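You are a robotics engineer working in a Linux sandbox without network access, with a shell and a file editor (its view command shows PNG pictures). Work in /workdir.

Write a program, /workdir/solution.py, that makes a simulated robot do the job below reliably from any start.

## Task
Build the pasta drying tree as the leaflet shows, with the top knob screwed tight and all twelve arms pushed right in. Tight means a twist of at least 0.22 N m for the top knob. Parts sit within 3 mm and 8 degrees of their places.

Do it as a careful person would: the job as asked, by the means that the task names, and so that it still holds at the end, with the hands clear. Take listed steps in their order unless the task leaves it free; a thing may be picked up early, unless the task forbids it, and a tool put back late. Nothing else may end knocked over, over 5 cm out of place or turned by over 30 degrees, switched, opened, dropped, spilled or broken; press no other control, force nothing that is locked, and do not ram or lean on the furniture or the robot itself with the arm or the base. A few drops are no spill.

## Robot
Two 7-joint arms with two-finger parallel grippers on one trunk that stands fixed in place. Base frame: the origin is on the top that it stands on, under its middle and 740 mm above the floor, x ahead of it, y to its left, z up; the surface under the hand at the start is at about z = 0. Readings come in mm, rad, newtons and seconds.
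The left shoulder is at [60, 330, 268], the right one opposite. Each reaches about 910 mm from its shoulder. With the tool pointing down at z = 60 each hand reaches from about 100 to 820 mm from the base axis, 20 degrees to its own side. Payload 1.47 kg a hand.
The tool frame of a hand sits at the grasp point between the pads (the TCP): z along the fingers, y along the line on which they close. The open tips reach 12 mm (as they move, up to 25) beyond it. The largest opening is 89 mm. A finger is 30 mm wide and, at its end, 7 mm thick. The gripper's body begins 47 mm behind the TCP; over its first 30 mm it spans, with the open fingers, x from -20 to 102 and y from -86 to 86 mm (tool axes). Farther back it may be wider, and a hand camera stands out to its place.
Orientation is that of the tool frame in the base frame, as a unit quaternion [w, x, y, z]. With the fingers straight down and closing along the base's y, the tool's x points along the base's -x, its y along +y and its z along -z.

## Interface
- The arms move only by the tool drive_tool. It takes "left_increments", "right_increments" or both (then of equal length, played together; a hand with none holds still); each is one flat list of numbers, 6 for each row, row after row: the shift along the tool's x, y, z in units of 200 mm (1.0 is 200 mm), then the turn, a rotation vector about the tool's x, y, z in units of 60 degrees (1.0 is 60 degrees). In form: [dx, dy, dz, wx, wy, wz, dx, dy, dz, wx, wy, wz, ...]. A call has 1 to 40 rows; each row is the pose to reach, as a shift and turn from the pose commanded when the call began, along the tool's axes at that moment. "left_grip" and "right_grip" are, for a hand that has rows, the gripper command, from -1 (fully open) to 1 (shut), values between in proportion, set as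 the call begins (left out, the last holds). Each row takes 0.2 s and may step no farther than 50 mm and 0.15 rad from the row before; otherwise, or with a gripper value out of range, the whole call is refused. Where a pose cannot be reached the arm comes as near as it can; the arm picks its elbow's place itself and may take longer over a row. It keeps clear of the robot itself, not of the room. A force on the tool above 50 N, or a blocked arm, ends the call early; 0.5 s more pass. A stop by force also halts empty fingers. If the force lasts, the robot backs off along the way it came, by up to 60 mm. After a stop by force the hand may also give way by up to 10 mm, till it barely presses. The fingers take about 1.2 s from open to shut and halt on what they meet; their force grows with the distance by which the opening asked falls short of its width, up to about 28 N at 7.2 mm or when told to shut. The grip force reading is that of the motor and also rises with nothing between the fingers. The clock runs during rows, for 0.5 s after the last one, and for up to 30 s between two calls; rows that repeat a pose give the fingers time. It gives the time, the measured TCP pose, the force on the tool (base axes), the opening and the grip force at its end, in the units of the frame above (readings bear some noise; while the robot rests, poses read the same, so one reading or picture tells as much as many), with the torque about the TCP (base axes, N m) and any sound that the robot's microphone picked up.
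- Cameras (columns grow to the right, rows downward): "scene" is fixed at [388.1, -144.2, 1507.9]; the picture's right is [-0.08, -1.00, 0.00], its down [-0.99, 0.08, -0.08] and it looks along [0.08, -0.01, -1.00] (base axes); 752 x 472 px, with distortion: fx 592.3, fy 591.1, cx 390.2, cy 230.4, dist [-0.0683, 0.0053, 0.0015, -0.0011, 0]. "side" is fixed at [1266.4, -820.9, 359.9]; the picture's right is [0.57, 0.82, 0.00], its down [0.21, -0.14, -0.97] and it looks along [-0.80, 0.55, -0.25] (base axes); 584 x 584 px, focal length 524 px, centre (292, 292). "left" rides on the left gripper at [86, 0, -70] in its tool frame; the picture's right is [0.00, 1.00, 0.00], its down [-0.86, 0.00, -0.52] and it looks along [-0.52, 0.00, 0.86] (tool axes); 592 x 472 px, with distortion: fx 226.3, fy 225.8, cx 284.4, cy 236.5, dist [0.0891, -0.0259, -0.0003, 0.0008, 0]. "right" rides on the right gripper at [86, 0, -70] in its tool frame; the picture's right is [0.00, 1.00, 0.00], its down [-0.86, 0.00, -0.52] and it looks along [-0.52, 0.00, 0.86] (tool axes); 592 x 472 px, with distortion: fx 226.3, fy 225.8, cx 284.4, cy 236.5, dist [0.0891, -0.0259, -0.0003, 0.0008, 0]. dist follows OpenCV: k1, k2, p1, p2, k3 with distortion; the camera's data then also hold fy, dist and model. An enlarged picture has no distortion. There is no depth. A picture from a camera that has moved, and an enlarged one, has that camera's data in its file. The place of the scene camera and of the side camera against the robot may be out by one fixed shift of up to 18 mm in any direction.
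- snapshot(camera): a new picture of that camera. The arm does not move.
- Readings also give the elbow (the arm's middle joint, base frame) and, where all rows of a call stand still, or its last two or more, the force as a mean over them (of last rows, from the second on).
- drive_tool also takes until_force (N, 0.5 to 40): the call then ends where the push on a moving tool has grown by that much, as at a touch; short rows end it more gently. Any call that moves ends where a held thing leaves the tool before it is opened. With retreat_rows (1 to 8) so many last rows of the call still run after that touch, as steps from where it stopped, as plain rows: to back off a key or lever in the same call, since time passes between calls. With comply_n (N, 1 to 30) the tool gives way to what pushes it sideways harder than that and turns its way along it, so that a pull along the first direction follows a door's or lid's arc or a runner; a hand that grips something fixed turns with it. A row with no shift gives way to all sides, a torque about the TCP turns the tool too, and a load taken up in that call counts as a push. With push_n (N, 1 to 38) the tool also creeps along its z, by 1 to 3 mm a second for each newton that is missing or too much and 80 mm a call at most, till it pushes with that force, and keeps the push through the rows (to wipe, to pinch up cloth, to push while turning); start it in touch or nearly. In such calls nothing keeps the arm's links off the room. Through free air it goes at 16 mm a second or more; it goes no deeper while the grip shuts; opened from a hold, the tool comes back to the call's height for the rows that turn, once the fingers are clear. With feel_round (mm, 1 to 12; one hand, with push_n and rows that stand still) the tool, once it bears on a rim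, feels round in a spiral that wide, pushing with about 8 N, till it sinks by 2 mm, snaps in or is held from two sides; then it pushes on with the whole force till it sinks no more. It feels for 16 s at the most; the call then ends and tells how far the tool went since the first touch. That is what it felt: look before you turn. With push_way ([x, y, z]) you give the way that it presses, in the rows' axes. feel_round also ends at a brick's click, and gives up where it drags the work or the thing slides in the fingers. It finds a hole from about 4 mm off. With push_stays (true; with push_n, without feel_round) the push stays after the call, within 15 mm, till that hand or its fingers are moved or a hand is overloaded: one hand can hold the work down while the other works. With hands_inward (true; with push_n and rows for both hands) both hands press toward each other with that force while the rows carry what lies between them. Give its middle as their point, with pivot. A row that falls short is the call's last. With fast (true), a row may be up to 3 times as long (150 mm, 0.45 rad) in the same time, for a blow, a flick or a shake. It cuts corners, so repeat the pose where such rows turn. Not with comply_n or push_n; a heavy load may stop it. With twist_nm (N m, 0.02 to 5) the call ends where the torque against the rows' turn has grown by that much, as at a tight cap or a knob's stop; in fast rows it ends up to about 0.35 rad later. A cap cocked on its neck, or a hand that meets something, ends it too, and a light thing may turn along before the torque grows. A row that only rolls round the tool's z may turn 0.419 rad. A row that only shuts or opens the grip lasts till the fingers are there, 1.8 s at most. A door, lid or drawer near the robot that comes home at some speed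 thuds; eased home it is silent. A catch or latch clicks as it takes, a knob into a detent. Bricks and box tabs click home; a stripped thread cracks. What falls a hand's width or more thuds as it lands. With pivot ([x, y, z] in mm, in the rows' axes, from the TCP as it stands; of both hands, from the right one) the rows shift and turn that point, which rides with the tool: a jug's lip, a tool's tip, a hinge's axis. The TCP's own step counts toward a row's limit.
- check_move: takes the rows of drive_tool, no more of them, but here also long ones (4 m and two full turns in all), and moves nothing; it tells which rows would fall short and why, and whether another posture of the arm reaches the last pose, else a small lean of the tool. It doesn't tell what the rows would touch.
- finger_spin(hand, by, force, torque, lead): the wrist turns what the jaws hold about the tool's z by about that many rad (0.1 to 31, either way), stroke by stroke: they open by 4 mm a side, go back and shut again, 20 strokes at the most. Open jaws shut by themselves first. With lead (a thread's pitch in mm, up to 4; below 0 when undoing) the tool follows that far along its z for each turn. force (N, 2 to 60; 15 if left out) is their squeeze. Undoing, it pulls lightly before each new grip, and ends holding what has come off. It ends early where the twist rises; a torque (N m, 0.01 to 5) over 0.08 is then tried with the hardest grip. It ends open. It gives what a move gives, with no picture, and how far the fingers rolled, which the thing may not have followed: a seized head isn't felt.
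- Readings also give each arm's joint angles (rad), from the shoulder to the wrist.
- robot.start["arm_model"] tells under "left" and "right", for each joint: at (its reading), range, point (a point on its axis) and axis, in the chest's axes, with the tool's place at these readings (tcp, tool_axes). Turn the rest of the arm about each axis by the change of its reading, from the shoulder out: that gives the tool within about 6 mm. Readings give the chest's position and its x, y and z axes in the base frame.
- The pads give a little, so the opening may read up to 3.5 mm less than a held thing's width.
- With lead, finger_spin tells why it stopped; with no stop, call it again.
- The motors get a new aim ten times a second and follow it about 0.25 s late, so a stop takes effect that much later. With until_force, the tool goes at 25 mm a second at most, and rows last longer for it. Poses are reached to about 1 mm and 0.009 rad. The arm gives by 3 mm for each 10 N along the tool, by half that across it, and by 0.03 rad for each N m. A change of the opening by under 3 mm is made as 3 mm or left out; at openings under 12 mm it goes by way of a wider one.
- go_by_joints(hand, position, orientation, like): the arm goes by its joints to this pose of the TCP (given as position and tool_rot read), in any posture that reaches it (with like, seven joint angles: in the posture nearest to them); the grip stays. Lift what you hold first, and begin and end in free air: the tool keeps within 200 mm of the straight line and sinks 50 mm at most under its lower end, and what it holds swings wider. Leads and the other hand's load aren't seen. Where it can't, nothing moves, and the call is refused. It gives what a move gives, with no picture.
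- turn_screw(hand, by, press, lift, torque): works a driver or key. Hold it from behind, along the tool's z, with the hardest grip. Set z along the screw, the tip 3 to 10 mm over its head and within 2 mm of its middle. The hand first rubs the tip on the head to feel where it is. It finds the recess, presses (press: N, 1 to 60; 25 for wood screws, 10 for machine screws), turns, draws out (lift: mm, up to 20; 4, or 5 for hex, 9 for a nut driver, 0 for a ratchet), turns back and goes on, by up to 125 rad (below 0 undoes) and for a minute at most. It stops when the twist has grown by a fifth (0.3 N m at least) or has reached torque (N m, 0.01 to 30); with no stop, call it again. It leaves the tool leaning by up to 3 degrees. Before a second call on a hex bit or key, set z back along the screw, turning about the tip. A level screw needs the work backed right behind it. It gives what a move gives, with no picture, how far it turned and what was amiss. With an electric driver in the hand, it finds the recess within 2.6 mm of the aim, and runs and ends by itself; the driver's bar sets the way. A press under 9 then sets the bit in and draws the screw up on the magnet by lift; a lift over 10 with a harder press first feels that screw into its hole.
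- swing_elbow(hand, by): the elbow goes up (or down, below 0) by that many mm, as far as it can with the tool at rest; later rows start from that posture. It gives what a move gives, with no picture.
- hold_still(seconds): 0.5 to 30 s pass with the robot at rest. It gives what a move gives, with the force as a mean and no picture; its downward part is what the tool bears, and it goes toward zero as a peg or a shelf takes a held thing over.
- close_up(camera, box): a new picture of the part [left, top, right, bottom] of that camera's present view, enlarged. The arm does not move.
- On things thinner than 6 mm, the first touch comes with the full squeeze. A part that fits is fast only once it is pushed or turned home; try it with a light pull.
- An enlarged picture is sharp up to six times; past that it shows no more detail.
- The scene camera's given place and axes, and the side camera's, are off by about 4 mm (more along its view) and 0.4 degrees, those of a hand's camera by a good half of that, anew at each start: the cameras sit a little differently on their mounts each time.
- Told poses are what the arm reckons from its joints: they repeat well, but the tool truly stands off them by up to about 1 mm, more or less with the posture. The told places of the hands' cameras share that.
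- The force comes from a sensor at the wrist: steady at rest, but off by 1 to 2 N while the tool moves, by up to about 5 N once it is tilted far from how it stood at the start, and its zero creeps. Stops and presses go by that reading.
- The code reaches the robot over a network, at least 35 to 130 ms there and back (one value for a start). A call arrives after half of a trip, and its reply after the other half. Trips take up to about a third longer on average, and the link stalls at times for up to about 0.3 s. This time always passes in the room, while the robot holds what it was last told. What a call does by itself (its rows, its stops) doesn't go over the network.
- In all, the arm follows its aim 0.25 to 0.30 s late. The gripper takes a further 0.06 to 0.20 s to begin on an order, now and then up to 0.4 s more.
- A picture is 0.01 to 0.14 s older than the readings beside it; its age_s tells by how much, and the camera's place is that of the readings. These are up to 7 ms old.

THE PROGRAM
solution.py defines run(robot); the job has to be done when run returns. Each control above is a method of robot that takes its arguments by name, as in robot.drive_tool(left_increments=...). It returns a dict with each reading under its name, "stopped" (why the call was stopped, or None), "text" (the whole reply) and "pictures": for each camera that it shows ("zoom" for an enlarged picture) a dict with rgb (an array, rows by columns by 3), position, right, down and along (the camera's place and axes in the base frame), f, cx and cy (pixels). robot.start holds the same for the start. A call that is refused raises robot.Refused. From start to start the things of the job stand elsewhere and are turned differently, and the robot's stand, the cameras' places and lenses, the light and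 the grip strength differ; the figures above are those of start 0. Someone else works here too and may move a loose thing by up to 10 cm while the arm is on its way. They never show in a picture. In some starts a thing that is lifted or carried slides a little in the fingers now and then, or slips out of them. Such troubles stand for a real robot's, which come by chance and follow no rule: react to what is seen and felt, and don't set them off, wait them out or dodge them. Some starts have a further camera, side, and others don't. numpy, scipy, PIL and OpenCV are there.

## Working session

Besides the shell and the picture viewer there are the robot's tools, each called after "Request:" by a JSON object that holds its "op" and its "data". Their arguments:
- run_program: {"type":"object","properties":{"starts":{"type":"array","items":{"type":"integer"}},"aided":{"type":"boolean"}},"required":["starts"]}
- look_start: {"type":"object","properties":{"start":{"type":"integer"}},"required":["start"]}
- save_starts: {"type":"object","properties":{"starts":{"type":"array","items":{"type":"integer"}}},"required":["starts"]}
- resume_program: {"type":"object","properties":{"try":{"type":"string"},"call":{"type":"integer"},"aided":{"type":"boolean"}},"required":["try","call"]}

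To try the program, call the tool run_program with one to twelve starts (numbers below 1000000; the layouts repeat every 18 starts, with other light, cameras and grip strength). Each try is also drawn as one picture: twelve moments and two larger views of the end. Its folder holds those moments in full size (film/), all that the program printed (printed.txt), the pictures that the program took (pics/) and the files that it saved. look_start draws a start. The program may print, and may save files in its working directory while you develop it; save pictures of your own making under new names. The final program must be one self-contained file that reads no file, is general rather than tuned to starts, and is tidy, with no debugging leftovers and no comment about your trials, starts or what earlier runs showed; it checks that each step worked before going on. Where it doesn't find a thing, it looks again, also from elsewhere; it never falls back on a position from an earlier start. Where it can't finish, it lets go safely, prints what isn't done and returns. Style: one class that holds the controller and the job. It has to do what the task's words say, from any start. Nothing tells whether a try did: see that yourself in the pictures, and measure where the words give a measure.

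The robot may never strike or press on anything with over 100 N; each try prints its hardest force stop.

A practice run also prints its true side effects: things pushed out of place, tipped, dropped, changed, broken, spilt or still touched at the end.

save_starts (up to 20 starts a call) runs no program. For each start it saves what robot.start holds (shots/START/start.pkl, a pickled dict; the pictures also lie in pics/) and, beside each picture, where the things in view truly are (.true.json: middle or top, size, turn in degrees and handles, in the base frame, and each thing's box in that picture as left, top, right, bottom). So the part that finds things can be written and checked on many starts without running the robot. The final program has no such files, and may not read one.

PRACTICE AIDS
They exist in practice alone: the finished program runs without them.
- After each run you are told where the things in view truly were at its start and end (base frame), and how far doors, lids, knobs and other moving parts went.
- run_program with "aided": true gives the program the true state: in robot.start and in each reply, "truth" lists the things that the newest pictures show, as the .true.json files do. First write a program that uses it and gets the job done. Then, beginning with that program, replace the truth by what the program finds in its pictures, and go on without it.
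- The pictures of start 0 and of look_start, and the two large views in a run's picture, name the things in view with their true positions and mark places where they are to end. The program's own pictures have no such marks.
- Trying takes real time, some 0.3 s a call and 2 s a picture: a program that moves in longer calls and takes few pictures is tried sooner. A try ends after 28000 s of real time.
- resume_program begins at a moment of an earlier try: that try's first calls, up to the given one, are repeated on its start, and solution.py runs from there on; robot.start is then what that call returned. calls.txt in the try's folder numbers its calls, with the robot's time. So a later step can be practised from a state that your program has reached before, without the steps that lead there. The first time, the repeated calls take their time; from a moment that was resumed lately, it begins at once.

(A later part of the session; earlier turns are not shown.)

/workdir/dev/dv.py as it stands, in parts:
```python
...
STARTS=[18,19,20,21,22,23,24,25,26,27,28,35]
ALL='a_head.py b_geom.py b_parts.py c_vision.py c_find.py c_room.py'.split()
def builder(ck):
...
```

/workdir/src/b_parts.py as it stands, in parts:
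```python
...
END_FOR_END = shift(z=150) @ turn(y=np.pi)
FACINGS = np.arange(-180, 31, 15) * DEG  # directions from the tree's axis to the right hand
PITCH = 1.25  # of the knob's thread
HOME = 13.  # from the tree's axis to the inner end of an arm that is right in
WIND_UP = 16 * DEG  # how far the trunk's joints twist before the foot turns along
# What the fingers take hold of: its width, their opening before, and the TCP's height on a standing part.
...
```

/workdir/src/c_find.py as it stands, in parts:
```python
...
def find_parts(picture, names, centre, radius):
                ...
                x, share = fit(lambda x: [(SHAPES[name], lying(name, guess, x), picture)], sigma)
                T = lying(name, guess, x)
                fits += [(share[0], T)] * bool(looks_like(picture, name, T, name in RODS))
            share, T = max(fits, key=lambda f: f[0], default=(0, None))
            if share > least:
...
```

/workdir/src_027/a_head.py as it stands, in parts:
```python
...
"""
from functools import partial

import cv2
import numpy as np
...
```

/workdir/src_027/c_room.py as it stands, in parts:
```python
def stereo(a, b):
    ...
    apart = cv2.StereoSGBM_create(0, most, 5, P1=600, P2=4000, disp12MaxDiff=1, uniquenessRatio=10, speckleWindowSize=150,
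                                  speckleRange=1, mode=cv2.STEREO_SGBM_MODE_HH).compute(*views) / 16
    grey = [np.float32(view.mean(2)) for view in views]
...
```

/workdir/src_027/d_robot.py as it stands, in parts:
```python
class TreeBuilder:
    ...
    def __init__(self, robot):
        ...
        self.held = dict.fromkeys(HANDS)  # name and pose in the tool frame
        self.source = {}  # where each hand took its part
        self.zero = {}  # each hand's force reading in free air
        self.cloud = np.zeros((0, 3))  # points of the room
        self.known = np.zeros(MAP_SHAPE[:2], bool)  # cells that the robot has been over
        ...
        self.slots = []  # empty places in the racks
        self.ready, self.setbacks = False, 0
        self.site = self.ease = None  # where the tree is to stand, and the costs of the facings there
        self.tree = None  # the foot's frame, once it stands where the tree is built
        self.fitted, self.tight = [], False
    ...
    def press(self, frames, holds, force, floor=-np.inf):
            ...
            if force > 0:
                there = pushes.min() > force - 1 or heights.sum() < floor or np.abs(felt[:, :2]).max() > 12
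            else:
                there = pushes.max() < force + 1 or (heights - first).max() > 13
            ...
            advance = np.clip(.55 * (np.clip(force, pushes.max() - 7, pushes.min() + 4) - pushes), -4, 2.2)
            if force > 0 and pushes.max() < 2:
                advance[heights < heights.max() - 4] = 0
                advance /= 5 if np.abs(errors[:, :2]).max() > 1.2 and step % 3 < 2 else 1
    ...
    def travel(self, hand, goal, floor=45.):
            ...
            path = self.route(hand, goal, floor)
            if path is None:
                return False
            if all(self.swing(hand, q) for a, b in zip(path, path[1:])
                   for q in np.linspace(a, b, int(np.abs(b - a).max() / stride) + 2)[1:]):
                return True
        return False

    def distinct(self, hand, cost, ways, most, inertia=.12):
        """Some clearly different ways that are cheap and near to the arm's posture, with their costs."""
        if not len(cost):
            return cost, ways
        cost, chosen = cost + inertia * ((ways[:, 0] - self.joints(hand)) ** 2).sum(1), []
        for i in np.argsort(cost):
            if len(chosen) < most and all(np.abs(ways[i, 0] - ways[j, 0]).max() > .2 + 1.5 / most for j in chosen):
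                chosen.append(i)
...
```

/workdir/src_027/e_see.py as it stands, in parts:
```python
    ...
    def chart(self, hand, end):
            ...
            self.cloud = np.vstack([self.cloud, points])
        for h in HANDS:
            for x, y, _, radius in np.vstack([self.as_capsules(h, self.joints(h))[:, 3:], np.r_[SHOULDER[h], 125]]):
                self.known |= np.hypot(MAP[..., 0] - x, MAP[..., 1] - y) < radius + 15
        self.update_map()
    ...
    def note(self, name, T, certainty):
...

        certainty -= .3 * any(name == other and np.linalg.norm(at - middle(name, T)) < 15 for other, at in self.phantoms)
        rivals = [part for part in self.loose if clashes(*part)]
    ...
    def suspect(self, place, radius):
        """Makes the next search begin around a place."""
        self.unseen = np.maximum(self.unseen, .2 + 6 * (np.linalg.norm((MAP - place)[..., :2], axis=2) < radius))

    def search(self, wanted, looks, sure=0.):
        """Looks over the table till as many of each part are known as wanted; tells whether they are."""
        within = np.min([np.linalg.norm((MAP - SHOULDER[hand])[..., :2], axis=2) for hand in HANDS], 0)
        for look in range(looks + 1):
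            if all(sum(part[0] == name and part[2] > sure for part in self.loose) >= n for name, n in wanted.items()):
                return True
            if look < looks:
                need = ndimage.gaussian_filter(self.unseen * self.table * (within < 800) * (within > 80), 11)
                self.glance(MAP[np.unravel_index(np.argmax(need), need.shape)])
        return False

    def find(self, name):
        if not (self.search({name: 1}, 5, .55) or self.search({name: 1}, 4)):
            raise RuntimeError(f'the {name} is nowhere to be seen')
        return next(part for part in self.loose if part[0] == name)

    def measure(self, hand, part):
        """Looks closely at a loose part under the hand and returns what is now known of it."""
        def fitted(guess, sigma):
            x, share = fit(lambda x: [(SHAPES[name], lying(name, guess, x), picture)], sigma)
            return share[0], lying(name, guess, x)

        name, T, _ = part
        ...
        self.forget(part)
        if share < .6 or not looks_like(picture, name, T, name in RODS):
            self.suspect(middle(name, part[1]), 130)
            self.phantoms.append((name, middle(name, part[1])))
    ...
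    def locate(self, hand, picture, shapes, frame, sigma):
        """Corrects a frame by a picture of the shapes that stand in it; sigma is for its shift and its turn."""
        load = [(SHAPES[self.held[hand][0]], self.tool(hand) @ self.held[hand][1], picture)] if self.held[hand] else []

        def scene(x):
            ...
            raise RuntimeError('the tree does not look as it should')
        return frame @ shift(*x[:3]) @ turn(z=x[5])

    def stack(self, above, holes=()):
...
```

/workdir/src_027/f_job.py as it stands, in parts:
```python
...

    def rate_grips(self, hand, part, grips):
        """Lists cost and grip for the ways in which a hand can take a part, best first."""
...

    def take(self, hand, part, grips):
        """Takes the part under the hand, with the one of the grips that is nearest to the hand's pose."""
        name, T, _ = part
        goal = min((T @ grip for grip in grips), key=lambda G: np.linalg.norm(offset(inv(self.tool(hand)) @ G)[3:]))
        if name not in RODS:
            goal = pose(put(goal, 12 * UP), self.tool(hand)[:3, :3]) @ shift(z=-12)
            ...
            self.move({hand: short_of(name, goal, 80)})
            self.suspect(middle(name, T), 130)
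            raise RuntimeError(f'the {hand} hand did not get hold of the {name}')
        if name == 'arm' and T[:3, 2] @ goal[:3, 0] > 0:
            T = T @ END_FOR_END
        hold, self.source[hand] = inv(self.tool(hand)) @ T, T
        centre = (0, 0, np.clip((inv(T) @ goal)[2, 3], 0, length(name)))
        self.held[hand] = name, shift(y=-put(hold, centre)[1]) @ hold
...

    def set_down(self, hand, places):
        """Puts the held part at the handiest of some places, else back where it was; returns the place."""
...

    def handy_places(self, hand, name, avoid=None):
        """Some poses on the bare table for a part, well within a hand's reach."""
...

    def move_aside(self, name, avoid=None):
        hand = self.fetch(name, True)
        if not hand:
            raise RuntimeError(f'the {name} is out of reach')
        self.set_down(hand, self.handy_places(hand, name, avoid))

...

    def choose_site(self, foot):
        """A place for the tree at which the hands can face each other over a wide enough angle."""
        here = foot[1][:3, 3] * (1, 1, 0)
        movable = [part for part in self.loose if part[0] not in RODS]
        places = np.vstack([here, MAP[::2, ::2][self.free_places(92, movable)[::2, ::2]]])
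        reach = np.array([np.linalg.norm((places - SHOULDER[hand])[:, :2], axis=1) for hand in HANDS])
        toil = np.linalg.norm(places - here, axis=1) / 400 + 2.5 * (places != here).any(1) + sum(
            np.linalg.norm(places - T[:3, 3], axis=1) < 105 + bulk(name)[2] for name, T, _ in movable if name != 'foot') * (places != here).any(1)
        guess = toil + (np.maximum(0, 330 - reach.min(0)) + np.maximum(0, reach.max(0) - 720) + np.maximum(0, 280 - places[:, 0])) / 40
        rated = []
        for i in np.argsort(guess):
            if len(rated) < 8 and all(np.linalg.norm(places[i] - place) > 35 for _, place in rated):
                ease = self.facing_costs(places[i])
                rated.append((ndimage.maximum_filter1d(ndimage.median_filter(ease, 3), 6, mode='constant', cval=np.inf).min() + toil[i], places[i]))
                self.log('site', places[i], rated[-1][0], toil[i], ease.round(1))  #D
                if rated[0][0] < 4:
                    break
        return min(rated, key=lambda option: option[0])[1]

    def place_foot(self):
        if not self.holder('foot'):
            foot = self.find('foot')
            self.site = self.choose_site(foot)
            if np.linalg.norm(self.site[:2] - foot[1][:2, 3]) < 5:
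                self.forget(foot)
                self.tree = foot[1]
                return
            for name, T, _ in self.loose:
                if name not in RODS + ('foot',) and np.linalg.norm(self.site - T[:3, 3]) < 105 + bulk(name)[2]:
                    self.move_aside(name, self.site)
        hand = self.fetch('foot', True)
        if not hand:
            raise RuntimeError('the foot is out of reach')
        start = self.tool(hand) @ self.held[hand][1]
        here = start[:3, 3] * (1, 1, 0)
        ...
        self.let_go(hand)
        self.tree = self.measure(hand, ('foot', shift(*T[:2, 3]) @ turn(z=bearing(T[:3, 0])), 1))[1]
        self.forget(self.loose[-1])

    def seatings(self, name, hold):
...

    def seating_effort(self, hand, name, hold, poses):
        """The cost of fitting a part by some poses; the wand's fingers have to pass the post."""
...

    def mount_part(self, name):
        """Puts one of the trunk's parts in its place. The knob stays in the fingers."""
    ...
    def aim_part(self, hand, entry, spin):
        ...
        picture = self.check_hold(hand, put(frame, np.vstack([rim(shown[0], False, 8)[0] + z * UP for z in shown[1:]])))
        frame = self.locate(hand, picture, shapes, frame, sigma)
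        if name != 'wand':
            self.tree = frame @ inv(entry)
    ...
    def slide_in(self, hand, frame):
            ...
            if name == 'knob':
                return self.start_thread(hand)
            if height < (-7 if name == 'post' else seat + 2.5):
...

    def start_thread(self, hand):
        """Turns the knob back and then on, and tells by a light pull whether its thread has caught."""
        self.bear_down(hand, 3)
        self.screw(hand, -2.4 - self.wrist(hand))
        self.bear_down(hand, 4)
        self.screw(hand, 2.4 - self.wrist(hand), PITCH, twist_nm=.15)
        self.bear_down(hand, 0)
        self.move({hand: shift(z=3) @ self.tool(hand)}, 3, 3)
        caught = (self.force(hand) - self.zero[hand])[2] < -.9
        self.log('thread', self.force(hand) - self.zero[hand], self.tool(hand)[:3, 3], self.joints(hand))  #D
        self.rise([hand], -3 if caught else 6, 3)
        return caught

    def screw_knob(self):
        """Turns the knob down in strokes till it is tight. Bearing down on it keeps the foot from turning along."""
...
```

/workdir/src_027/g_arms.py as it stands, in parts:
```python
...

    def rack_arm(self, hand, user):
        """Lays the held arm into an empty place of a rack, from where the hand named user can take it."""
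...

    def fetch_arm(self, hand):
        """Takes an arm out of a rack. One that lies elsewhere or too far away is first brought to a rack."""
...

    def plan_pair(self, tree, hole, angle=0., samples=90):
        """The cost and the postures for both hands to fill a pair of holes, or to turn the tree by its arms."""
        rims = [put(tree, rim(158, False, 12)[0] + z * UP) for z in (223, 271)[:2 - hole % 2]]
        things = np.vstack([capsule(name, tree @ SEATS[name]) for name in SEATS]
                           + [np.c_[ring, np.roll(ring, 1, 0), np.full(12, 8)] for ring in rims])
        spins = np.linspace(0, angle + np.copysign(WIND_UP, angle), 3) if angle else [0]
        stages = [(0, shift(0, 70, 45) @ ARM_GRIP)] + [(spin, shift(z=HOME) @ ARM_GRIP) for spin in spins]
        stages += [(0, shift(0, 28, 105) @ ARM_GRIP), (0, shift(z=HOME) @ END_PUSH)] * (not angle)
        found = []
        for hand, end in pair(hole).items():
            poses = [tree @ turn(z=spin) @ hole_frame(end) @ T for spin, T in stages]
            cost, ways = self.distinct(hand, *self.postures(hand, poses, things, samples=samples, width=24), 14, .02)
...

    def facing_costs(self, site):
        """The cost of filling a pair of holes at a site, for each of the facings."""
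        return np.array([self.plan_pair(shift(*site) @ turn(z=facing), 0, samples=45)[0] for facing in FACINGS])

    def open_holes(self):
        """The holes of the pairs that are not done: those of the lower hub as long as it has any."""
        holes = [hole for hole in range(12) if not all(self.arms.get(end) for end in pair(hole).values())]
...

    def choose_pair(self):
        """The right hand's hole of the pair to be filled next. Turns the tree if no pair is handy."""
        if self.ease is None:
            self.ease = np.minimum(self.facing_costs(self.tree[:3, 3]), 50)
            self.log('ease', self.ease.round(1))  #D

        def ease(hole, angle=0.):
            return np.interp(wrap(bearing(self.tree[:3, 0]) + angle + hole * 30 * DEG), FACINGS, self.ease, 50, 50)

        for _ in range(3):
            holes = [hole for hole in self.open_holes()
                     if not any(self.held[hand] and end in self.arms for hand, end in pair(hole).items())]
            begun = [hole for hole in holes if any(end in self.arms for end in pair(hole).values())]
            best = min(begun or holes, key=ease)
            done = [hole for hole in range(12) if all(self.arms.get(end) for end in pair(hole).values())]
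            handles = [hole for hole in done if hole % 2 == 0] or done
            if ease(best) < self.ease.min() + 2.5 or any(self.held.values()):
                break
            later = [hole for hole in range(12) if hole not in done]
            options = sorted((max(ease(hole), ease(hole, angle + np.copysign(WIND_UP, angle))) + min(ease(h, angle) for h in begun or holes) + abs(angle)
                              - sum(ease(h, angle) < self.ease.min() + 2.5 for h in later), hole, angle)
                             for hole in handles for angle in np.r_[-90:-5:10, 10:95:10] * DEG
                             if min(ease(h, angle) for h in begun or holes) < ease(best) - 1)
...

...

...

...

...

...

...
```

```bash
cd /workdir; cat > tmp/e2.py <<'E'
import sys; sys.path.insert(0,'/workdir/tmp')
from ed import *
sub('c_room.py','STEREO_SGBM_MODE_HH','STEREO_SGBM_MODE_SGBM_3WAY')
sub('e_see.py','''        for h in HANDS:
            for x, y, _, radius in np.vstack([self.as_capsules(h, self.joints(h))[:, 3:], np.r_[SHOULDER[h], 125]]):
''','''        for h in HANDS:
            for x, y, _, radius in np.vstack([self.as_capsules(h, self.joints(h))[:, 3:], np.r_[SHOULDER[h], 170]]):
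''')
method('e_see.py','glance','''
    def take_up_view(self, target, need):
        """Brings a hand's camera high over a place, to see much of what is needed. Returns the hand and its two poses."""
        wanted = (need > .1 * need.max()) & (np.linalg.norm(MAP - target, axis=2) < 160)
        blockers, options = np.vstack([beads(MAST), beads(self.standing())]), []
        for hand in (hand for hand in HANDS if not self.held[hand]):
            inward = unit((SHOULDER[hand] + (350, 0, 0) - target) * (1, 1, 0))
            for aside, height in ((0, 600), (130, 560), (260, 520)):
                eye = target + aside * inward + height * UP
                hidden = need[wanted] @ ~unblocked(eye, MAP[wanted], blockers) / (need[wanted].sum() + 1e-9)
                for side in self.random.random() + np.arange(8) * 45 * DEG:
                    T = turn(*np.cross(-UP, unit(target - eye))) @ downward((0, 0, 0), side, 13 * DEG)
                    T = shift(*(eye - put(T, CAMERA[:3, 3]))) @ T
                    poses = [T @ shift(y=-90), T]
                    options.append((self.effort(hand, poses, floors=[330] * 2) + aside / 110 + 6 * hidden, hand, eye, poses))
        for hand in sorted(HANDS, key=lambda h: min([option[0] for option in options if option[1] == h], default=np.inf)):
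            cost, _, eye, poses = min((option for option in options if option[1] == hand), key=lambda option: option[0],
                                      default=(np.inf,) * 4)
            self.log('glance', target, hand, cost)  #D
            if cost < np.inf:
                cone = [np.r_[target, target + (eye - target) * part, radius] for part, radius in ((.3, 200), (.9, 60))]
                if self.try_reach(hand, poses, cone, floors=[330] * 2):
                    return hand, poses
        return None, None

    def glance(self, need):
        """Looks down on the place where a look is needed most, and notes the parts and the bare table there."""
        blurred = ndimage.gaussian_filter(need, 11)
        target = MAP[np.unravel_index(np.argmax(blurred), need.shape)]
        hand, poses = self.take_up_view(target, need)
        self.unseen[np.linalg.norm(MAP - target, axis=2) < 130] *= .4
        if not hand:
            return
        if self.opening(hand) < 85:
            self.grip([hand], 90)
        self.chart(hand, poses[1])
        corners = [(x, y, 100) for x in (-72, 72) for y in (-95, 8)]
        picture = self.picture(hand, put(self.tool(hand) @ self.mount[hand], corners))
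        picture['blockers'] = np.vstack([picture['blockers'], beads(self.standing())])
        names = [name for name in LOOKS if name not in self.fitted and (name != 'foot' or self.tree is None)]
        found = find_parts(picture, names, target, 420)
        self.log('  found', [(name, round(share, 2)) for name, _, share in found])  #D
        for name, T, share in found:
            if self.table[cells_under(put(T, np.outer([0, .5, 1], UP) * length(name)))].all():
                self.note(name, T, share - .5 * (1 - unit(picture['eye'][:3, 3] - middle(name, T))[2]))
        seen = in_sight(picture, MAP) & (unit(MAP - picture['eye'][:3, 3])[..., 2] < -.75)
        self.unseen *= 1 - .9 * ndimage.uniform_filter(np.float32(ndimage.binary_erosion(seen, iterations=4)), 9)
        if (seen & self.table).sum() > 100:
            self.bare = np.where(seen, (self.bare + np.where(plain_cells(picture, seen & self.table), 1, -1)).clip(-2, 2), self.bare)
''')
method('e_see.py','search','''
    def search(self, wanted, looks, sure=0.):
        """Looks over the table till as many of each part are known as wanted; tells whether they are.

        It looks first near the other parts, and where something lies that is not accounted for."""
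        within = np.min([np.linalg.norm((MAP - SHOULDER[hand])[..., :2], axis=2) for hand in HANDS], 0)
        within = (within < 800) & (within > 110) & (capsule_gaps(MAP, MAST[:1]) > 10)
        for look in range(looks + 1):
            if all(sum(part[0] == name and part[2] > sure for part in self.loose) >= n for name, n in wanted.items()):
                return True
            if look < looks:
                known = np.vstack([self.standing(), *(capsule(*part[:2]) for part in self.loose if part[2] > sure), MAST[0]])
                gaps = capsule_gaps(MAP, known * (1, 1, 0, 1, 1, 0, 1))
                chance = (.1 + np.exp(-(gaps / 280) ** 2)) * np.where((self.bare > 0) | (gaps < 12), .1, 1)
                self.glance(self.unseen * chance * self.table * within)
        return False
''')
sub('e_see.py','''        self.unseen = np.maximum(self.unseen, .2 + 6 * (np.linalg.norm((MAP - place)[..., :2], axis=2) < radius))
''','''        self.unseen = np.maximum(self.unseen, .2 + 40 * (np.linalg.norm((MAP - place)[..., :2], axis=2) < radius))
''')
sub('e_see.py','certainty -= .3 * any(name','certainty -= .2 * sum(name')
sub('e_see.py','''            return share[0], lying(name, guess, x)
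''','''            T = lying(name, guess, x)
            return share[0] - .4 * (not looks_like(picture, name, T, name in RODS)), T
''')
sub('e_see.py','''        if share < .6 or not looks_like(picture, name, T, name in RODS):
''','''        if share <= .6:
''')
sub('d_robot.py','''        self.ready, self.setbacks = False, 0
''','''        self.ready, self.setbacks = False, 0
        self.dead_ends = []  # postures to which no way was found during the present step
''')
sub('d_robot.py','''            if path is None:
                return False
            if all(self.swing(hand, q) for a, b in zip(path, path[1:])
                   for q in np.linspace(a, b, int(np.abs(b - a).max() / stride) + 2)[1:]):
                return True
        return False
''','''            if path is None:
                break
            if all(self.swing(hand, q) for a, b in zip(path, path[1:])
                   for q in np.linspace(a, b, int(np.abs(b - a).max() / stride) + 2)[1:]):
                return True
        self.log('no route', hand, goal, path is None)  #D
        self.dead_ends.append((hand, goal))
        return False
''')
sub('d_robot.py','''        cost, chosen = cost + inertia * ((ways[:, 0] - self.joints(hand)) ** 2).sum(1), []
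''','''        cost, chosen = cost + inertia * ((ways[:, 0] - self.joints(hand)) ** 2).sum(1), []
        cost += 5 * sum(np.abs(ways[:, 0] - q).max(1) < .5 for other, q in self.dead_ends if other == hand)
''')
method('d_robot.py','reach','''
    def try_reach(self, hand, poses, view=(), **options):
        """Takes the tool to the first of the poses, in a posture from which it can pass through the others."""
        return any(self.enter(hand, way, view) for way in self.distinct(hand, *self.postures(hand, poses, **options), 3)[1])

    def reach(self, hand, poses, view=(), **options):
        """The same, where it has to get there."""
        if not self.try_reach(hand, poses, view, **options):
            raise RuntimeError(f'the {hand} hand found no way')
''')
sub('h_main.py','''                self.setbacks = 0
''','''                self.setbacks, self.dead_ends = 0, []
''')
# press: a hand that touches waits for the other; stop if the tree drifts
sub('d_robot.py','''                there = pushes.min() > force - 1 or heights.sum() < floor or np.abs(felt[:, :2]).max() > 12
''','''                drifts = pushes.min() > 25 and np.ptp(heights - first) > 8
                there = pushes.min() > force - 1 or heights.sum() < floor or np.abs(felt[:, :2]).max() > 12 or drifts
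''')
sub('d_robot.py','''            if force > 0 and pushes.max() < 2:
''','''            if force > 0 and pushes.min() < .8:
                advance = np.where(pushes > 1.4, .55 * (1.4 - pushes), advance)
            if force > 0 and pushes.max() < 2:
''')
E
python3 tmp/e2.py; cat > tmp/t25.py <<'E'
# ease over a grid of sites, without a room
import sys; sys.path.insert(0,'/workdir/dev')
from dv import *
b,G=builder('runs/027_start71/ck0957.pkl'); b.room=None; b.tree=None; b.held=dict(left=None,right=None); b.dead_ends=[]
for x in (180,260,340,420,500,580,660):
    row=[]
    for y in (0,-100,-200,-300,-400,-500):
        e=np.minimum(b.facing_costs(np.array([x,y,0.])),50); s=G.ndimage.maximum_filter1d(e,3); i=np.argmin(s)
        top=min(b.effort(h,[G.downward((x,y,z),a) for z in (400,287)])-.12*0 for h in G.HANDS for a in (0,2,4))
        row.append(f'{s[i]:5.1f}@{np.degrees(G.FACINGS[i]):5.0f} n{(e<3).sum():2d} t{top:4.1f}')
    print(x,' | '.join(row),flush=True)
E
time python3 tmp/t25.py
```

```text
180   4.0@  -45 n 3 t 0.7 |   3.3@  -60 n 3 t 1.6 |  50.0@ -180 n 0 t 2.8 |  50.0@ -180 n 0 t 4.2 |  50.0@ -180 n 0 t 3.4 |  50.0@ -180 n 1 t 2.2
260   2.8@  -90 n 8 t 0.8 |   2.0@  -75 n 7 t 1.4 |   1.7@  -60 n 6 t 1.9 |   2.4@  -60 n 3 t 2.2 |   1.8@  -90 n 5 t 2.0 |  50.0@ -180 n 2 t 1.6
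340   1.8@  -90 n 9 t 0.6 |   1.4@  -90 n 7 t 0.9 |   0.7@  -75 n 8 t 1.2 |   0.8@  -90 n 7 t 1.4 |   1.3@  -90 n 5 t 1.3 |  50.0@ -180 n 0 t 1.0
420   0.9@  -90 n 7 t 0.5 |   0.7@  -90 n 7 t 0.6 |   0.5@  -75 n 6 t 0.8 |   1.1@  -90 n 6 t 0.8 |   2.7@  -75 n 3 t 0.8 |  50.0@ -180 n 0 t 0.7
500   0.7@  -90 n 5 t 1.0 |   0.8@  -90 n 5 t 0.5 |   1.1@  -90 n 4 t 0.5 |   2.1@  -90 n 3 t 0.6 |  50.0@ -180 n 0 t 0.5 |  50.0@ -180 n 0 t 0.5
580   1.2@  -90 n 3 t inf |   1.3@  -90 n 3 t 1.2 |   3.8@  -90 n 2 t 0.7 |  50.0@ -180 n 0 t 0.6 |  50.0@ -180 n 0 t 0.6 |  50.0@ -180 n 0 t 0.8
660  50.0@ -180 n 1 t inf |  50.0@ -180 n 1 t inf |  50.0@ -180 n 0 t inf |  50.0@ -180 n 0 t inf |  50.0@ -180 n 0 t inf |  50.0@ -180 n 0 t inf
real	0m8.880s
user	0m8.929s
sys	0m0.144s
```

```bash
cd /workdir; cat > tmp/e3.py <<'E'
import sys; sys.path.insert(0,'/workdir/tmp')
from ed import *
sub('b_parts.py',"FACINGS = np.arange(-180, 31, 15) * DEG","FACINGS = np.arange(-165, -14, 15) * DEG")
sub('b_parts.py',"WIND_UP = 16 * DEG","WIND_UP = 8 * DEG")
sub('d_robot.py','''        self.source = {}  # where each hand took its part
''','''        self.source = {}  # where each hand took its part
        self.passing = {}  # for each hand: does it hold its part only to lay it elsewhere
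''')
method('f_job.py','grips','''
    def grips(self, name, T, awkward):
        """Poses of the tool in a loose part's frame; awkward ones serve only to bring the part to a better place."""
        if name not in RODS:
            return [downward(UP * (GRIPS[name][2] - 12 + 7 * np.sin(lean)), side * 30 * DEG, lean) @ shift(z=-12)
                    for lean in np.array((0, 25, 45) if awkward else (0,)) * DEG for side in range(12)
                    if name != 'foot' or side % 6 in (0, 1, 5)]
        along, above = dict(post=(120, 8), wand=(95, 16), arm=(75, None))[name]
        if awkward:
            above = fingertip(GRIPS[name][0]) - min(middle(name, T)[2] + 1, bulk(name)[2] + 3)
            return [flip @ rod_grip(along, above, lean * DEG) for lean in (0, 25)
                    for flip in (np.eye(4), shift(z=2 * along) @ turn(y=np.pi))]
        if name == 'arm':
            return [flip @ shift(z=-11 * (self.setbacks % 2)) @ ARM_GRIP for flip in (np.eye(4), END_FOR_END)]
        return [rod_grip(along, max(above, 27 - middle(name, T)[2]), lean * DEG) for lean in (40, 30, 50)]
''')
method('f_job.py','rate_grips','''
    def best_grip(self, hand, part, awkward):
        """The cost of the best way in which a hand can take a part, and that grip."""
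        name, T, _ = part
        width, rated = GRIPS[name][1], []
        others = np.array([capsule(*other[:2]) for other in self.loose if other is not part] + [np.r_[[-1e4] * 6, 0]])
        tips = [(x, side * (width / 2 + 5), fingertip(width) - 5) for x in (-9, 0, 9) for side in (1, -1)]
        for i, grip in enumerate(self.grips(name, T, awkward)):
            at = put(T @ grip, tips)
            cost = (max(0, 13 - capsule_gaps(at, others).min()) / 3) ** 2
            if awkward:
                cost += 4 * (1 + (T @ grip)[2, 2]) * (1 + 3 * (name in RODS))
            elif name in ('post', 'wand'):
                cost += 3 * (i > 0)
            if name not in RODS:
                cost += 2 * (self.bare[cells_under(at)] <= 0).mean()
            rated.append((cost + self.effort(hand, [short_of(name, T @ grip, 70), T @ grip], width=width), grip))
        return min(rated, key=lambda option: option[0])
''')
sub('f_job.py','''    def take(self, hand, part, grips):
        """Takes the part under the hand, with the one of the grips that is nearest to the hand's pose."""
        name, T, _ = part
        goal = min((T @ grip for grip in grips), key=lambda G: np.linalg.norm(offset(inv(self.tool(hand)) @ G)[3:]))
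''','''    def take(self, hand, part, awkward):
        """Takes the part under the hand, with the grip that is nearest to the hand's pose."""
        name, T, _ = part
        goal = min((T @ grip for grip in self.grips(name, T, awkward)),
                   key=lambda G: np.linalg.norm(offset(inv(self.tool(hand)) @ G)[3:]))
''')
sub('f_job.py','''            self.suspect(middle(name, T), 130)
            raise RuntimeError(f'the {hand} hand did not get hold of the {name}')
''','''            self.suspect(middle(name, T), 130)
            self.phantoms.append((name, middle(name, T)))
            raise RuntimeError(f'the {hand} hand did not get hold of the {name}')
''')
sub('f_job.py','''        hold, self.source[hand] = inv(self.tool(hand)) @ T, T
''','''        hold, self.source[hand], self.passing[hand] = inv(self.tool(hand)) @ T, T, awkward and name != 'foot'
''')
method('f_job.py','set_down','''
    def put_away(self, hand, user, avoid=None):
        """Lays the held part where the hand named user can take it well: an arm into a rack, if one has room."""
        def way(T):
            return [shift(z=80) @ T @ inv(hold), T @ inv(hold)]

        name, hold = self.held[hand]
        options = [(15, self.source[hand])] + [(0, T) for T in self.handy_places({hand, user}, name, avoid)]
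        for slot in self.slots * (name == 'arm'):
            cost = self.best_grip(user, (name, slot, 0), False)[0] + self.crowding(middle(name, slot)) - 16
            options += [(cost, slot), (cost, slot @ END_FOR_END)]
        place = min(options, key=lambda option: option[0] + self.effort(hand, way(option[1])))[1]
        self.log('put_away', hand, user, name, middle(name, place))  #D
        self.reach(hand, way(place))
        self.check_hold(hand)
        goal = place @ inv(self.held[hand][1])
        self.move({hand: shift(z=30) @ goal})
        self.lower(hand, shift(z=-1.5) @ goal, 3)
        self.let_go(hand)
        self.note(name, place, 2.)
        self.slots = [T for T in self.slots if np.linalg.norm(middle('arm', T) - middle(name, place)) > 15]

    def crowding(self, places):
        """How much the tree, once it has its arms, is in the way of a hand at some places."""
        return 0. if self.tree is None else np.maximum(0, 300 - np.linalg.norm((places - self.tree[:3, 3])[..., :2], axis=-1)) / 10
''')
method('f_job.py','handy_places','''
    def handy_places(self, hands, name, avoid):
        """Some poses on the bare table for a part, well within the reach of some hands."""
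        free = self.free_places(38 if name in RODS else 52)
        if avoid is not None:
            free &= np.linalg.norm(MAP - avoid, axis=2) > 140
        spots, places = MAP[free], []
        cost = np.max([np.abs(np.linalg.norm((spots - SHOULDER[hand])[:, :2], axis=1) - 420) for hand in hands], 0)
        cost += np.maximum(0, 200 - spots[:, 0]) + self.crowding(spots) * (20 if name in RODS else 5)
        for at in spots[np.argsort(cost + 80 * self.random.random(len(cost)))]:
            for angle in np.arange(6) * 60 * DEG + self.random.random():
                T = (level(at + bulk(name)[2] * UP, heading(angle)) @ shift(z=-length(name) / 2) if name in RODS
                     else shift(*at) @ turn(z=angle))
                places += [T] * bool(free[cells_under(put(T, np.linspace(0, length(name), 9)[:, None] * UP))].all())
            if len(places) >= 24:
                break
        return places
''')
method('f_job.py','fetch','''
    def best_take(self, part, awkward, later=None):
        """Cost, hand and grip of the best way to take a part; later tells each hand's cost of what follows."""
        options = [(cost + (later[hand] if later else 0), hand, grip) for hand in HANDS if not self.held[hand]
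                   for cost, grip in [self.best_grip(hand, part, awkward)]]
        self.log('  takes', part[0], awkward, later, [(h, round(c, 1)) for c, h, _ in options])  #D
        return min(options, key=lambda option: option[0], default=(np.inf, None, None))

    def fetch(self, name, awkward, later=None):
        """Takes a part, unless a hand holds it already, and returns that hand."""
        if not self.holder(name):
            part = self.find(name)
            cost, hand, grip = self.best_take(part, awkward, later)
            if cost == np.inf:
                self.forget(part)
                self.suspect(middle(name, part[1]), 130)
                raise RuntimeError(f'the {name} is out of reach')
            self.take(hand, self.hover(hand, part, grip), awkward)
        return self.holder(name)
''')
method('f_job.py','move_aside','')
method('f_job.py','choose_site','''
    def choose_site(self, foot):
        """A place for the tree at which the hands can face each other, away from the shoulders and the rods."""
        def apart(point):
            return np.linalg.norm((places - point)[:, :2], axis=1)

        here = foot[1][:3, 3] * (1, 1, 0)
        movable = [part for part in self.loose if part[0] not in RODS]
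        places = np.vstack([here, MAP[::2, ::2][self.free_places(92, movable)[::2, ::2]]])
        in_the_way = sum(apart(T[:3, 3]) < 105 + bulk(name)[2] for name, T, _ in movable if name != 'foot')
        toil = ((apart(here) > 0) * (2.5 + apart(here) / 400 + in_the_way)
                + sum((np.maximum(0, 330 - apart(SHOULDER[hand])) / 25) ** 2 for hand in HANDS)
                + sum(np.maximum(0, 240 - apart(middle(name, T))) / {'arm': 100, 'wand': 60}.get(name, np.inf)
                      for name, T, _ in self.loose))
        guess = toil + 5 * np.maximum(0, np.linalg.norm((places[:, :2] - (400, 0)) / (150, 360), axis=1) - .8)
        rated = []
        for i in np.argsort(guess):
            if len(rated) < 12 and all(np.linalg.norm(places[i] - place) > 35 for _, place in rated):
                rated.append((1.5 * self.facing_costs(places[i]).min() + toil[i], places[i]))
                self.log('site', places[i], rated[-1][0], toil[i])  #D
                if min(cost for cost, _ in rated) < guess[i] + 2:
                    break
        cost, site = min(rated, key=lambda option: option[0])
        if cost > 12 and self.setbacks < 2:
            self.suspect((400, 0, 0), 300)
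            self.glance(self.unseen * self.table * (self.bare <= 0))
            raise RuntimeError('no good place for the tree is known')
        return site
''')
sub('f_job.py','''                    self.move_aside(name, self.site)
        hand = self.fetch('foot', True)
        if not hand:
            raise RuntimeError('the foot is out of reach')
''','''                    hand = self.fetch(name, True)
                    self.put_away(hand, hand, self.site)
        hand = self.fetch('foot', True)
''')
sub('f_job.py','''        self.tree = self.measure(hand, ('foot', shift(*T[:2, 3]) @ turn(z=bearing(T[:3, 0])), 1))[1]
        self.forget(self.loose[-1])
''','''        foot = self.measure(hand, ('foot', shift(*T[:2, 3]) @ turn(z=bearing(T[:3, 0])), 1))
        if np.linalg.norm(foot[1][:3, 3] - self.site) > 15:
            raise RuntimeError('the foot did not get to its place')
        self.forget(foot)
        self.tree = foot[1]
''')
method('f_job.py','mount_part','''
    def best_seating(self, hand, name, hold):
        """Cost, turn and tool poses of the best way to fit a part; the wand's fingers have to pass the post."""
        options = [(self.effort(hand, poses, load=(name, hold), things=self.standing()[int(name not in RODS):])
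                    + 6 * max(0, .3 + poses[-1][:3, 2] @ self.tree[:3, 0]) * (name == 'wand'), spin, poses)
                   for spin, poses in self.seatings(name, hold)]
        return min(options, key=lambda option: option[0])

    def over_tree(self):
        """The space that a hand needs over the tree, as capsules."""
        return [np.r_[put(self.tree, [300 * UP, 500 * UP]).ravel(), 125]]

    def mount_part(self, name):
        """Puts one of the trunk's parts in its place. The knob stays in the fingers."""
        later = {hand: self.best_seating(hand, name, inv(self.grips(name, shift(z=22), False)[0]))[0] for hand in HANDS}
        user = min(HANDS, key=later.get)
        if not self.holder(name):
            part = self.find(name)
            if self.best_take(part, False, later)[0] > self.best_take(part, True)[0] + later[user] + 6:
                self.put_away(self.fetch(name, True), user)
        hand = self.fetch(name, False, later)
        hold = self.held[hand][1]
        _, spin, poses = self.best_seating(hand, name, hold)
        entry = shift(SEATS[name][0, 3], 0, 44 if name in RODS else 294)
        view = [np.r_[put(self.tree @ entry, (0, 0, 0)), put(poses[0], CAMERA[:3, 3]), 50]] + self.over_tree()
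        self.passing[hand] = self.setbacks % 2 == 1
        self.reach(hand, poses, view, things=self.standing()[int(name not in RODS):])
        if name == 'knob':
            self.screw(hand, -2.4 - self.wrist(hand))
            spin = bearing((inv(self.tree) @ self.tool(hand) @ hold)[:3, 0])
        aim, beyond = self.aim_part(hand, entry, spin)
        if not any(self.slide_in(hand, shift(*aside * beyond) @ aim) for aside in (0, 2.3, -2.3, 4.6, -4.6)):
            self.rise([hand], 60, 15)
            raise RuntimeError(f'the {name} does not go in')
        self.passing[hand] = False
        if name in RODS:
            self.drop_rod(hand)
        elif name != 'knob':
            self.let_go(hand, up=365 - self.tool(hand)[2, 3])
        self.fitted.append(name)
''')
method('f_job.py','seating_effort','')
method('f_job.py','start_thread','''
    def start_thread(self, hand):
        """Gives the knob a first turn, and tells by a light pull whether its thread has caught."""
        self.bear_down(hand, 4)
        self.screw(hand, 2.4 - self.wrist(hand), PITCH, twist_nm=.15)
        self.bear_down(hand, 0)
        self.move({hand: shift(z=3) @ self.tool(hand)}, 3, 3)
        caught = (self.force(hand) - self.zero[hand])[2] < -.9
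        self.log('thread', self.force(hand) - self.zero[hand], self.tool(hand)[:3, 3], self.joints(hand))  #D
        self.rise([hand], -3 if caught else 6, 3)
        if not caught:
            self.screw(hand, -2.4 - self.wrist(hand), twist_nm=.15)
        return caught
''')
# ---- arms
method('g_arms.py','rack_arm','')
method('g_arms.py','fetch_arm','''
    def choose_arm(self, hand):
        """The taker, the arm, the grip and its awkwardness for the next arm that a hand is to get, or None.

        Each hand uses the arms on its own side, and first those that the tree will overhang."""
        def farness(part):
            return np.subtract(*(np.linalg.norm(middle(*part[:2]) - SHOULDER[h]) for h in (hand, OTHER[hand])))

        share = sum(hole not in self.arms or hole + 6 not in self.arms for hole in range(6))
        least, choice = np.inf, None
        for rank, part in enumerate(sorted((part for part in self.loose if part[0] == 'arm'), key=farness)):
            for taker, awkward in product((h for h in HANDS if not self.held[h]), (False, True)[not racked(part[1]):]):
                toil = (rank / 4 + 25 * (rank >= share) + 20 * max(0, .8 - part[2]) - self.crowding(middle(*part[:2]))
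                        + 8 * (taker != hand) + (12 if self.slots else 40) * (awkward or taker != hand))
                if toil < least:
                    cost, grip = self.best_grip(taker, part, awkward)
                    if cost + toil < least:
                        least, choice = cost + toil, (taker, part, grip, awkward)
        self.log('choose_arm', hand, least, choice and (choice[0], middle(*choice[1][:2]), choice[3]))  #D
        return choice

    def fetch_arm(self, hand):
        """Takes an arm out of a rack. One that lies elsewhere or out of this hand's reach is first brought to a rack."""
        for _ in range(7):
            choice = self.choose_arm(hand)
            if choice is None and self.held[OTHER[hand]] and any(part[0] == 'arm' for part in self.loose):
                self.put_away(OTHER[hand], hand)
                continue
            if choice is None:
                self.forget(*(part for part in self.loose if part[0] == 'arm'))
                self.suspect(self.tree[:3, 3], 500)
                break
            taker, guess, grip, awkward = choice
            part = self.hover(taker, guess, grip)
            if racked(part[1]) == racked(guess[1]):
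                self.take(taker, part, awkward)
                if awkward or taker != hand:
                    self.put_away(taker, hand)
                if racked(part[1]):
                    self.slots.append(level(middle(*part[:2]) * (1, 1, 0) + 22 * UP, part[1][:3, 2] * (1, 1, 0)) @ shift(z=-75))
                if self.held[hand]:
                    return
        raise RuntimeError(f'the {hand} hand did not get an arm')
''')
sub('a_head.py','from functools import partial\n','from functools import partial\nfrom itertools import product\n')
sub('g_arms.py','''    def plan_pair(self, tree, hole, angle=0., samples=90):
        """The cost and the postures for both hands to fill a pair of holes, or to turn the tree by its arms."""
''','''    def plan_pair(self, tree, hole, samples=90):
        """The cost and the postures for both hands to fill a pair of holes."""
''')
sub('g_arms.py','''        spins = np.linspace(0, angle + np.copysign(WIND_UP, angle), 3) if angle else [0]
        stages = [(0, shift(0, 70, 45) @ ARM_GRIP)] + [(spin, shift(z=HOME) @ ARM_GRIP) for spin in spins]
        stages += [(0, shift(0, 28, 105) @ ARM_GRIP), (0, shift(z=HOME) @ END_PUSH)] * (not angle)
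''','''        stages = [shift(0, up, out) @ ARM_GRIP for up, out in ((70, 45), (0, HOME), (28, 105))] + [shift(z=HOME) @ END_PUSH]
''')
sub('g_arms.py','''[tree @ turn(z=spin) @ hole_frame(end) @ T for spin, T in stages]''','''[tree @ hole_frame(end) @ T for T in stages]''')
method('g_arms.py','facing_costs','''
    def facing_costs(self, site):
        """The cost of filling a pair of holes at a site, for each of the facings; it counts their neighbours in."""
        costs = np.minimum([self.plan_pair(shift(*site) @ turn(z=facing), 0, 45)[0] for facing in FACINGS], 30)
        return .8 * costs + .2 * ndimage.maximum_filter1d(costs, 3, mode='constant', cval=30)
''')
method('g_arms.py','choose_pair','''
    def choose_pair(self):
        """The right hand's hole of the pair to be filled next. Turns the tree if no pair is handy."""
        def ease(hole, angle=0.):
            return np.interp(wrap(bearing(self.tree[:3, 0]) + angle + hole * 30 * DEG), FACINGS, self.ease, 30, 30)

        if self.ease is None or self.setbacks > 1:
            self.ease = self.facing_costs(self.tree[:3, 3])
            self.log('ease', self.ease.round(1))  #D
        holes = self.open_holes()
        holes = [hole for hole in holes if any(end in self.arms for end in pair(hole).values())] or holes
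        for _ in range(2):
            if min(map(ease, holes)) > self.ease.min() + 1:
                for hand in (hand for hand in HANDS if self.held[hand]):
                    self.put_away(hand, hand)
                self.turn_tree(min(np.arange(-90, 91, 5) * DEG, key=lambda angle: min(ease(hole, angle) for hole in holes) + abs(angle) / 3))
        best = min(holes, key=ease)
        self.log('pair', best, round(np.degrees(wrap(bearing(self.tree[:3, 0]) + best * 30 * DEG))), ease(best))  #D
        for hand, end in pair(best).items():
            if self.held[hand] and end in self.arms:
                self.put_away(hand, hand)
        return best
''')
sub('g_arms.py','''    def face_pair(self, hole, angle=0.):''','''    def face_pair(self, hole):''')
sub('g_arms.py','''        cost, ways = self.plan_pair(self.tree, hole, angle)
        self.log('face', hole, np.degrees(angle), cost)  #D
''','''        cost, ways = self.plan_pair(self.tree, hole)
        self.log('face', hole, cost)  #D
''')
sub('g_arms.py','''        self.go({hand: viewpoint(hand, end) for hand, end in pair(hole).items()}, 15)
        trees = {}
        for hand, end in pair(hole).items():
            points = self.around_hole(end, 190)
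            picture = self.check_hold(hand, points) if self.held[hand] else self.picture(hand, points)
            trees[hand] = self.locate_hub(hand, picture, end)
        self.settle(trees)
        frames = {hand: trees[hand] @ hole_frame(end) for hand, end in pair(hole).items()}
''','''        for _ in range(3):
            self.go({hand: viewpoint(hand, end) for hand, end in pair(hole).items()}, 15)
            sights = {}
            for hand, end in pair(hole).items():
                points = self.around_hole(end, 190)
                picture = self.check_hold(hand, points) if self.held[hand] else self.picture(hand, points)
                sights[hand] = self.locate_hub(hand, picture, end)
            if self.settle(sights):
                break
        frames = {hand: sights[hand][0] @ hole_frame(end) for hand, end in pair(hole).items()}
''')
method('g_arms.py','settle','''
    def settle(self, sights):
        """Takes the mean of the tree's frames that the cameras tell, if they agree, else the surer one; tells which."""
        (worse, _), (better, _) = sorted(sights.values(), key=lambda sight: sight[1])
        apart = offset(inv(better) @ worse)
        agree = np.linalg.norm(apart[:3]) < 5 and abs(apart[5]) < 4 * DEG
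        self.tree = better @ nudge(agree * apart / 2)
        self.tree[2, 3] = 0
        return agree
''')
method('g_arms.py','turn_tree','''
    def turn_tree(self, angle):
        """Turns the tree where it stands, by its upper hub, with the fingers over two empty holes."""
        def look():
            self.tree = self.locate_hub(hand, self.picture(hand, put(self.tree, rim(100, False, 8)[0] + 260 * UP)), 0)[0]
            self.tree[2, 3] = 0

        slack, (width, wide, height) = np.copysign(WIND_UP, angle), GRIPS['walnut']
        stages = [shift(z=80)] + [turn(z=a) for a in np.linspace(0, angle + slack, 4)]
        grips = [downward(put(SEATS['walnut'], height * UP), (hole + 3) * 30 * DEG) for hole in range(0, 12, 2)
                 if not any(end in self.arms for end in pair(hole).values())]
        options = dict(things=self.standing()[:0], width=wide)
        cost, hand, grip = min(((self.effort(hand, [self.tree @ T @ grip for T in stages], **options), hand, grip)
                                for hand in HANDS for grip in grips), key=lambda option: option[0], default=(np.inf,) * 3)
        self.log('turn', np.degrees(angle), hand, cost)  #D
        if cost == np.inf:
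            return
        sweep = [np.r_[put(self.tree, [240 * UP, 255 * UP]).ravel(), 170]]
        self.reach(hand, [self.tree @ T @ grip for T in stages], self.over_tree() + sweep, **options)
        self.move({hand: self.tree @ stages[0] @ grip}, width=wide, rest=2)
        look()
        self.move({hand: self.tree @ shift(z=50) @ grip})
        if self.lower(hand, self.tree @ grip, 5):
            self.grip([hand], 0, 1)
        start, gripped = self.tool(hand), abs(self.opening(hand) - width) < 3.5
        if gripped:
            self.screw(hand, -angle - slack, rest=2)
            self.log('  torque', self.now[hand + '_torque'], self.force(hand))  #D
            self.screw(hand, slack, rest=1)
            self.log('  torque', self.now[hand + '_torque'], self.force(hand))  #D
            self.tree = self.tree @ turn(z=offset(self.tool(hand) @ inv(start))[5])
        self.grip([hand], wide, 1)
        self.rise([hand], 80, 15)
        look()
        if not gripped:
            raise RuntimeError(f'the {hand} hand did not get hold of the hub')
''')
sub('g_arms.py','''        """The tree's frame as a picture of a hole's hub shows it."""''','''        """The tree's frame as a picture of a hole's hub shows it, and how sure that is."""''')
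sub('g_arms.py','''        return self.locate(hand, picture, shapes, self.tree @ hub, [4, 4, .5, .01, .01, .07]) @ inv(hub)
''','''        frame, share = self.locate(hand, picture, shapes, self.tree @ hub, [4, 4, .5, .01, .01, .07])
        return frame @ inv(hub), share
''')
sub('e_see.py','''        return frame @ shift(*x[:3]) @ turn(z=x[5])
''','''        return frame @ shift(*x[:3]) @ turn(z=x[5]), share[0]
''')
sub('e_see.py','''        """Corrects a frame by a picture of the shapes that stand in it; sigma is for its shift and its turn."""''',
 '''        """Corrects a frame by a picture of the shapes that stand in it; sigma is for its shift and its turn.

        Returns it with the share of the first shape's edges that were found."""''')
sub('f_job.py','''        frame = self.locate(hand, picture, shapes, frame, sigma)
''','''        frame = self.locate(hand, picture, shapes, frame, sigma)[0]
''')
sub('g_arms.py','''                self.press(frames, holds, 8, 2 * HOME + 10 * len(loose) - 8)
''','''                self.press(frames, holds, 18, 2 * HOME + 10 * len(loose) - 8)
''')
sub('g_arms.py','''                self.rack_arm(hand, hand)
''','''                self.put_away(hand, hand)
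''')
sub('g_arms.py','''        pictures, trees, frames, poses = {hand''','''        pictures, sights, frames, poses = {hand''')
sub('g_arms.py','''            trees[hand] = self.locate_hub(hand, pictures[hand][0], end)
            frames[hand] = trees[hand] @ hole_frame(end)
''','''            sights[hand] = self.locate_hub(hand, pictures[hand][0], end)
            frames[hand] = sights[hand][0] @ hole_frame(end)
''')
sub('g_arms.py','(self.stack(200), trees[hand]))], [5, .045, .03])','(self.stack(200), sights[hand][0]))], [5, .045, .03])')
sub('g_arms.py','''            poses[hand] = placed(x)
''','''            poses[hand] = placed(np.r_[np.clip(x[0], -2, 10), x[1:]])
''')
sub('g_arms.py','''        self.settle(trees)
        if not all''','''        self.settle(sights)
        if not all''')
sub('g_arms.py','''lifting them level first."""''','''lifting them level first; tells whether they feel right in."""''')
sub('g_arms.py','self.press(frames, holds, 40, 2 * HOME - 8)','self.press(frames, holds, 37, 2 * HOME - 8)')
sub('g_arms.py','''15, 0, width=38)
''','''15, 0, width=38)
        return pushes.min() > 33 and abs(radii.sum() - 2 * HOME + 3.5) < 2.3
''')
method('g_arms.py','fit_pair','''
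    def fit_pair(self):
        """Fills two opposite holes at once, so that the two pushes cancel and the tree stays standing."""
        missing = 12 - len(self.arms) - sum(map(bool, self.held.values()))
        if not self.search({'arm': missing}, 1):
            self.search({'arm': min(missing, 2)}, 8)
        hole = self.choose_pair()
        for hand, end in list(pair(hole).items()) * 2:
            if end not in self.arms and not self.held[hand]:
                self.fetch_arm(hand)
        if not all(self.held[hand] or end in self.arms for hand, end in pair(hole).items()):
            raise RuntimeError('the hands did not get an arm each')
        self.face_pair(hole)
        if any(self.held.values()):
            self.start_pair(hole)
        for pushes in range(3):
            frames, poses = self.inspect_pair(hole)
            home = pushes and all((inv(frames[hand]) @ poses[hand])[2, 3] < HOME + 1.4 for hand in HANDS)
            home = home or (pushes < 2 and self.push_pair(frames, poses))
            if home:
                break
        self.rise(HANDS, 45)
        if not home:
            raise RuntimeError('two arms are not right in')
        self.arms.update(dict.fromkeys(pair(hole).values(), True))
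''')
sub('h_main.py','''                step()
''','''                for hand in (hand for hand in HANDS if self.held[hand] and self.passing[hand]):
                    self.put_away(hand, hand)
                step()
''')
sub('h_main.py','''self.set_down(hand, self.handy_places(hand, self.held[hand][0]))''','''self.put_away(hand, hand)''')
E
python3 tmp/e3.py; grep -n "rate_grips\|set_down\|move_aside\|rack_arm\|seating_effort" src/*.py; python3 build.py stop='fit the post'; python3 -m pyflakes solution.py 2>/dev/null | head; cat build.py
```

```text
2064 lines
"""python3 build.py [final] [stop=words] [resume=ckfile]"""
import sys,re
a=dict((s.split('=',1)+[''])[:2] for s in sys.argv[1:])
src=''.join(open(f'/workdir/src/{n}.py').read() for n in 'a_head b_geom b_parts c_vision c_find c_room d_robot e_see f_job g_arms h_main'.split())
if 'final' in a: src=''.join(l for l in src.splitlines(True) if not l.rstrip().endswith('#D'))
else: src+=f"\nSTOP={a.get('stop')!r}\nRESUME={a.get('resume')!r}\n"+open('/workdir/src/z_dev.py').read()
if 'script' in a: src+='\n'+open(a['script']).read()
compile(src,'solution.py','exec'); open('/workdir/solution.py','w').write(src); print(len(src.splitlines()),'lines')
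```

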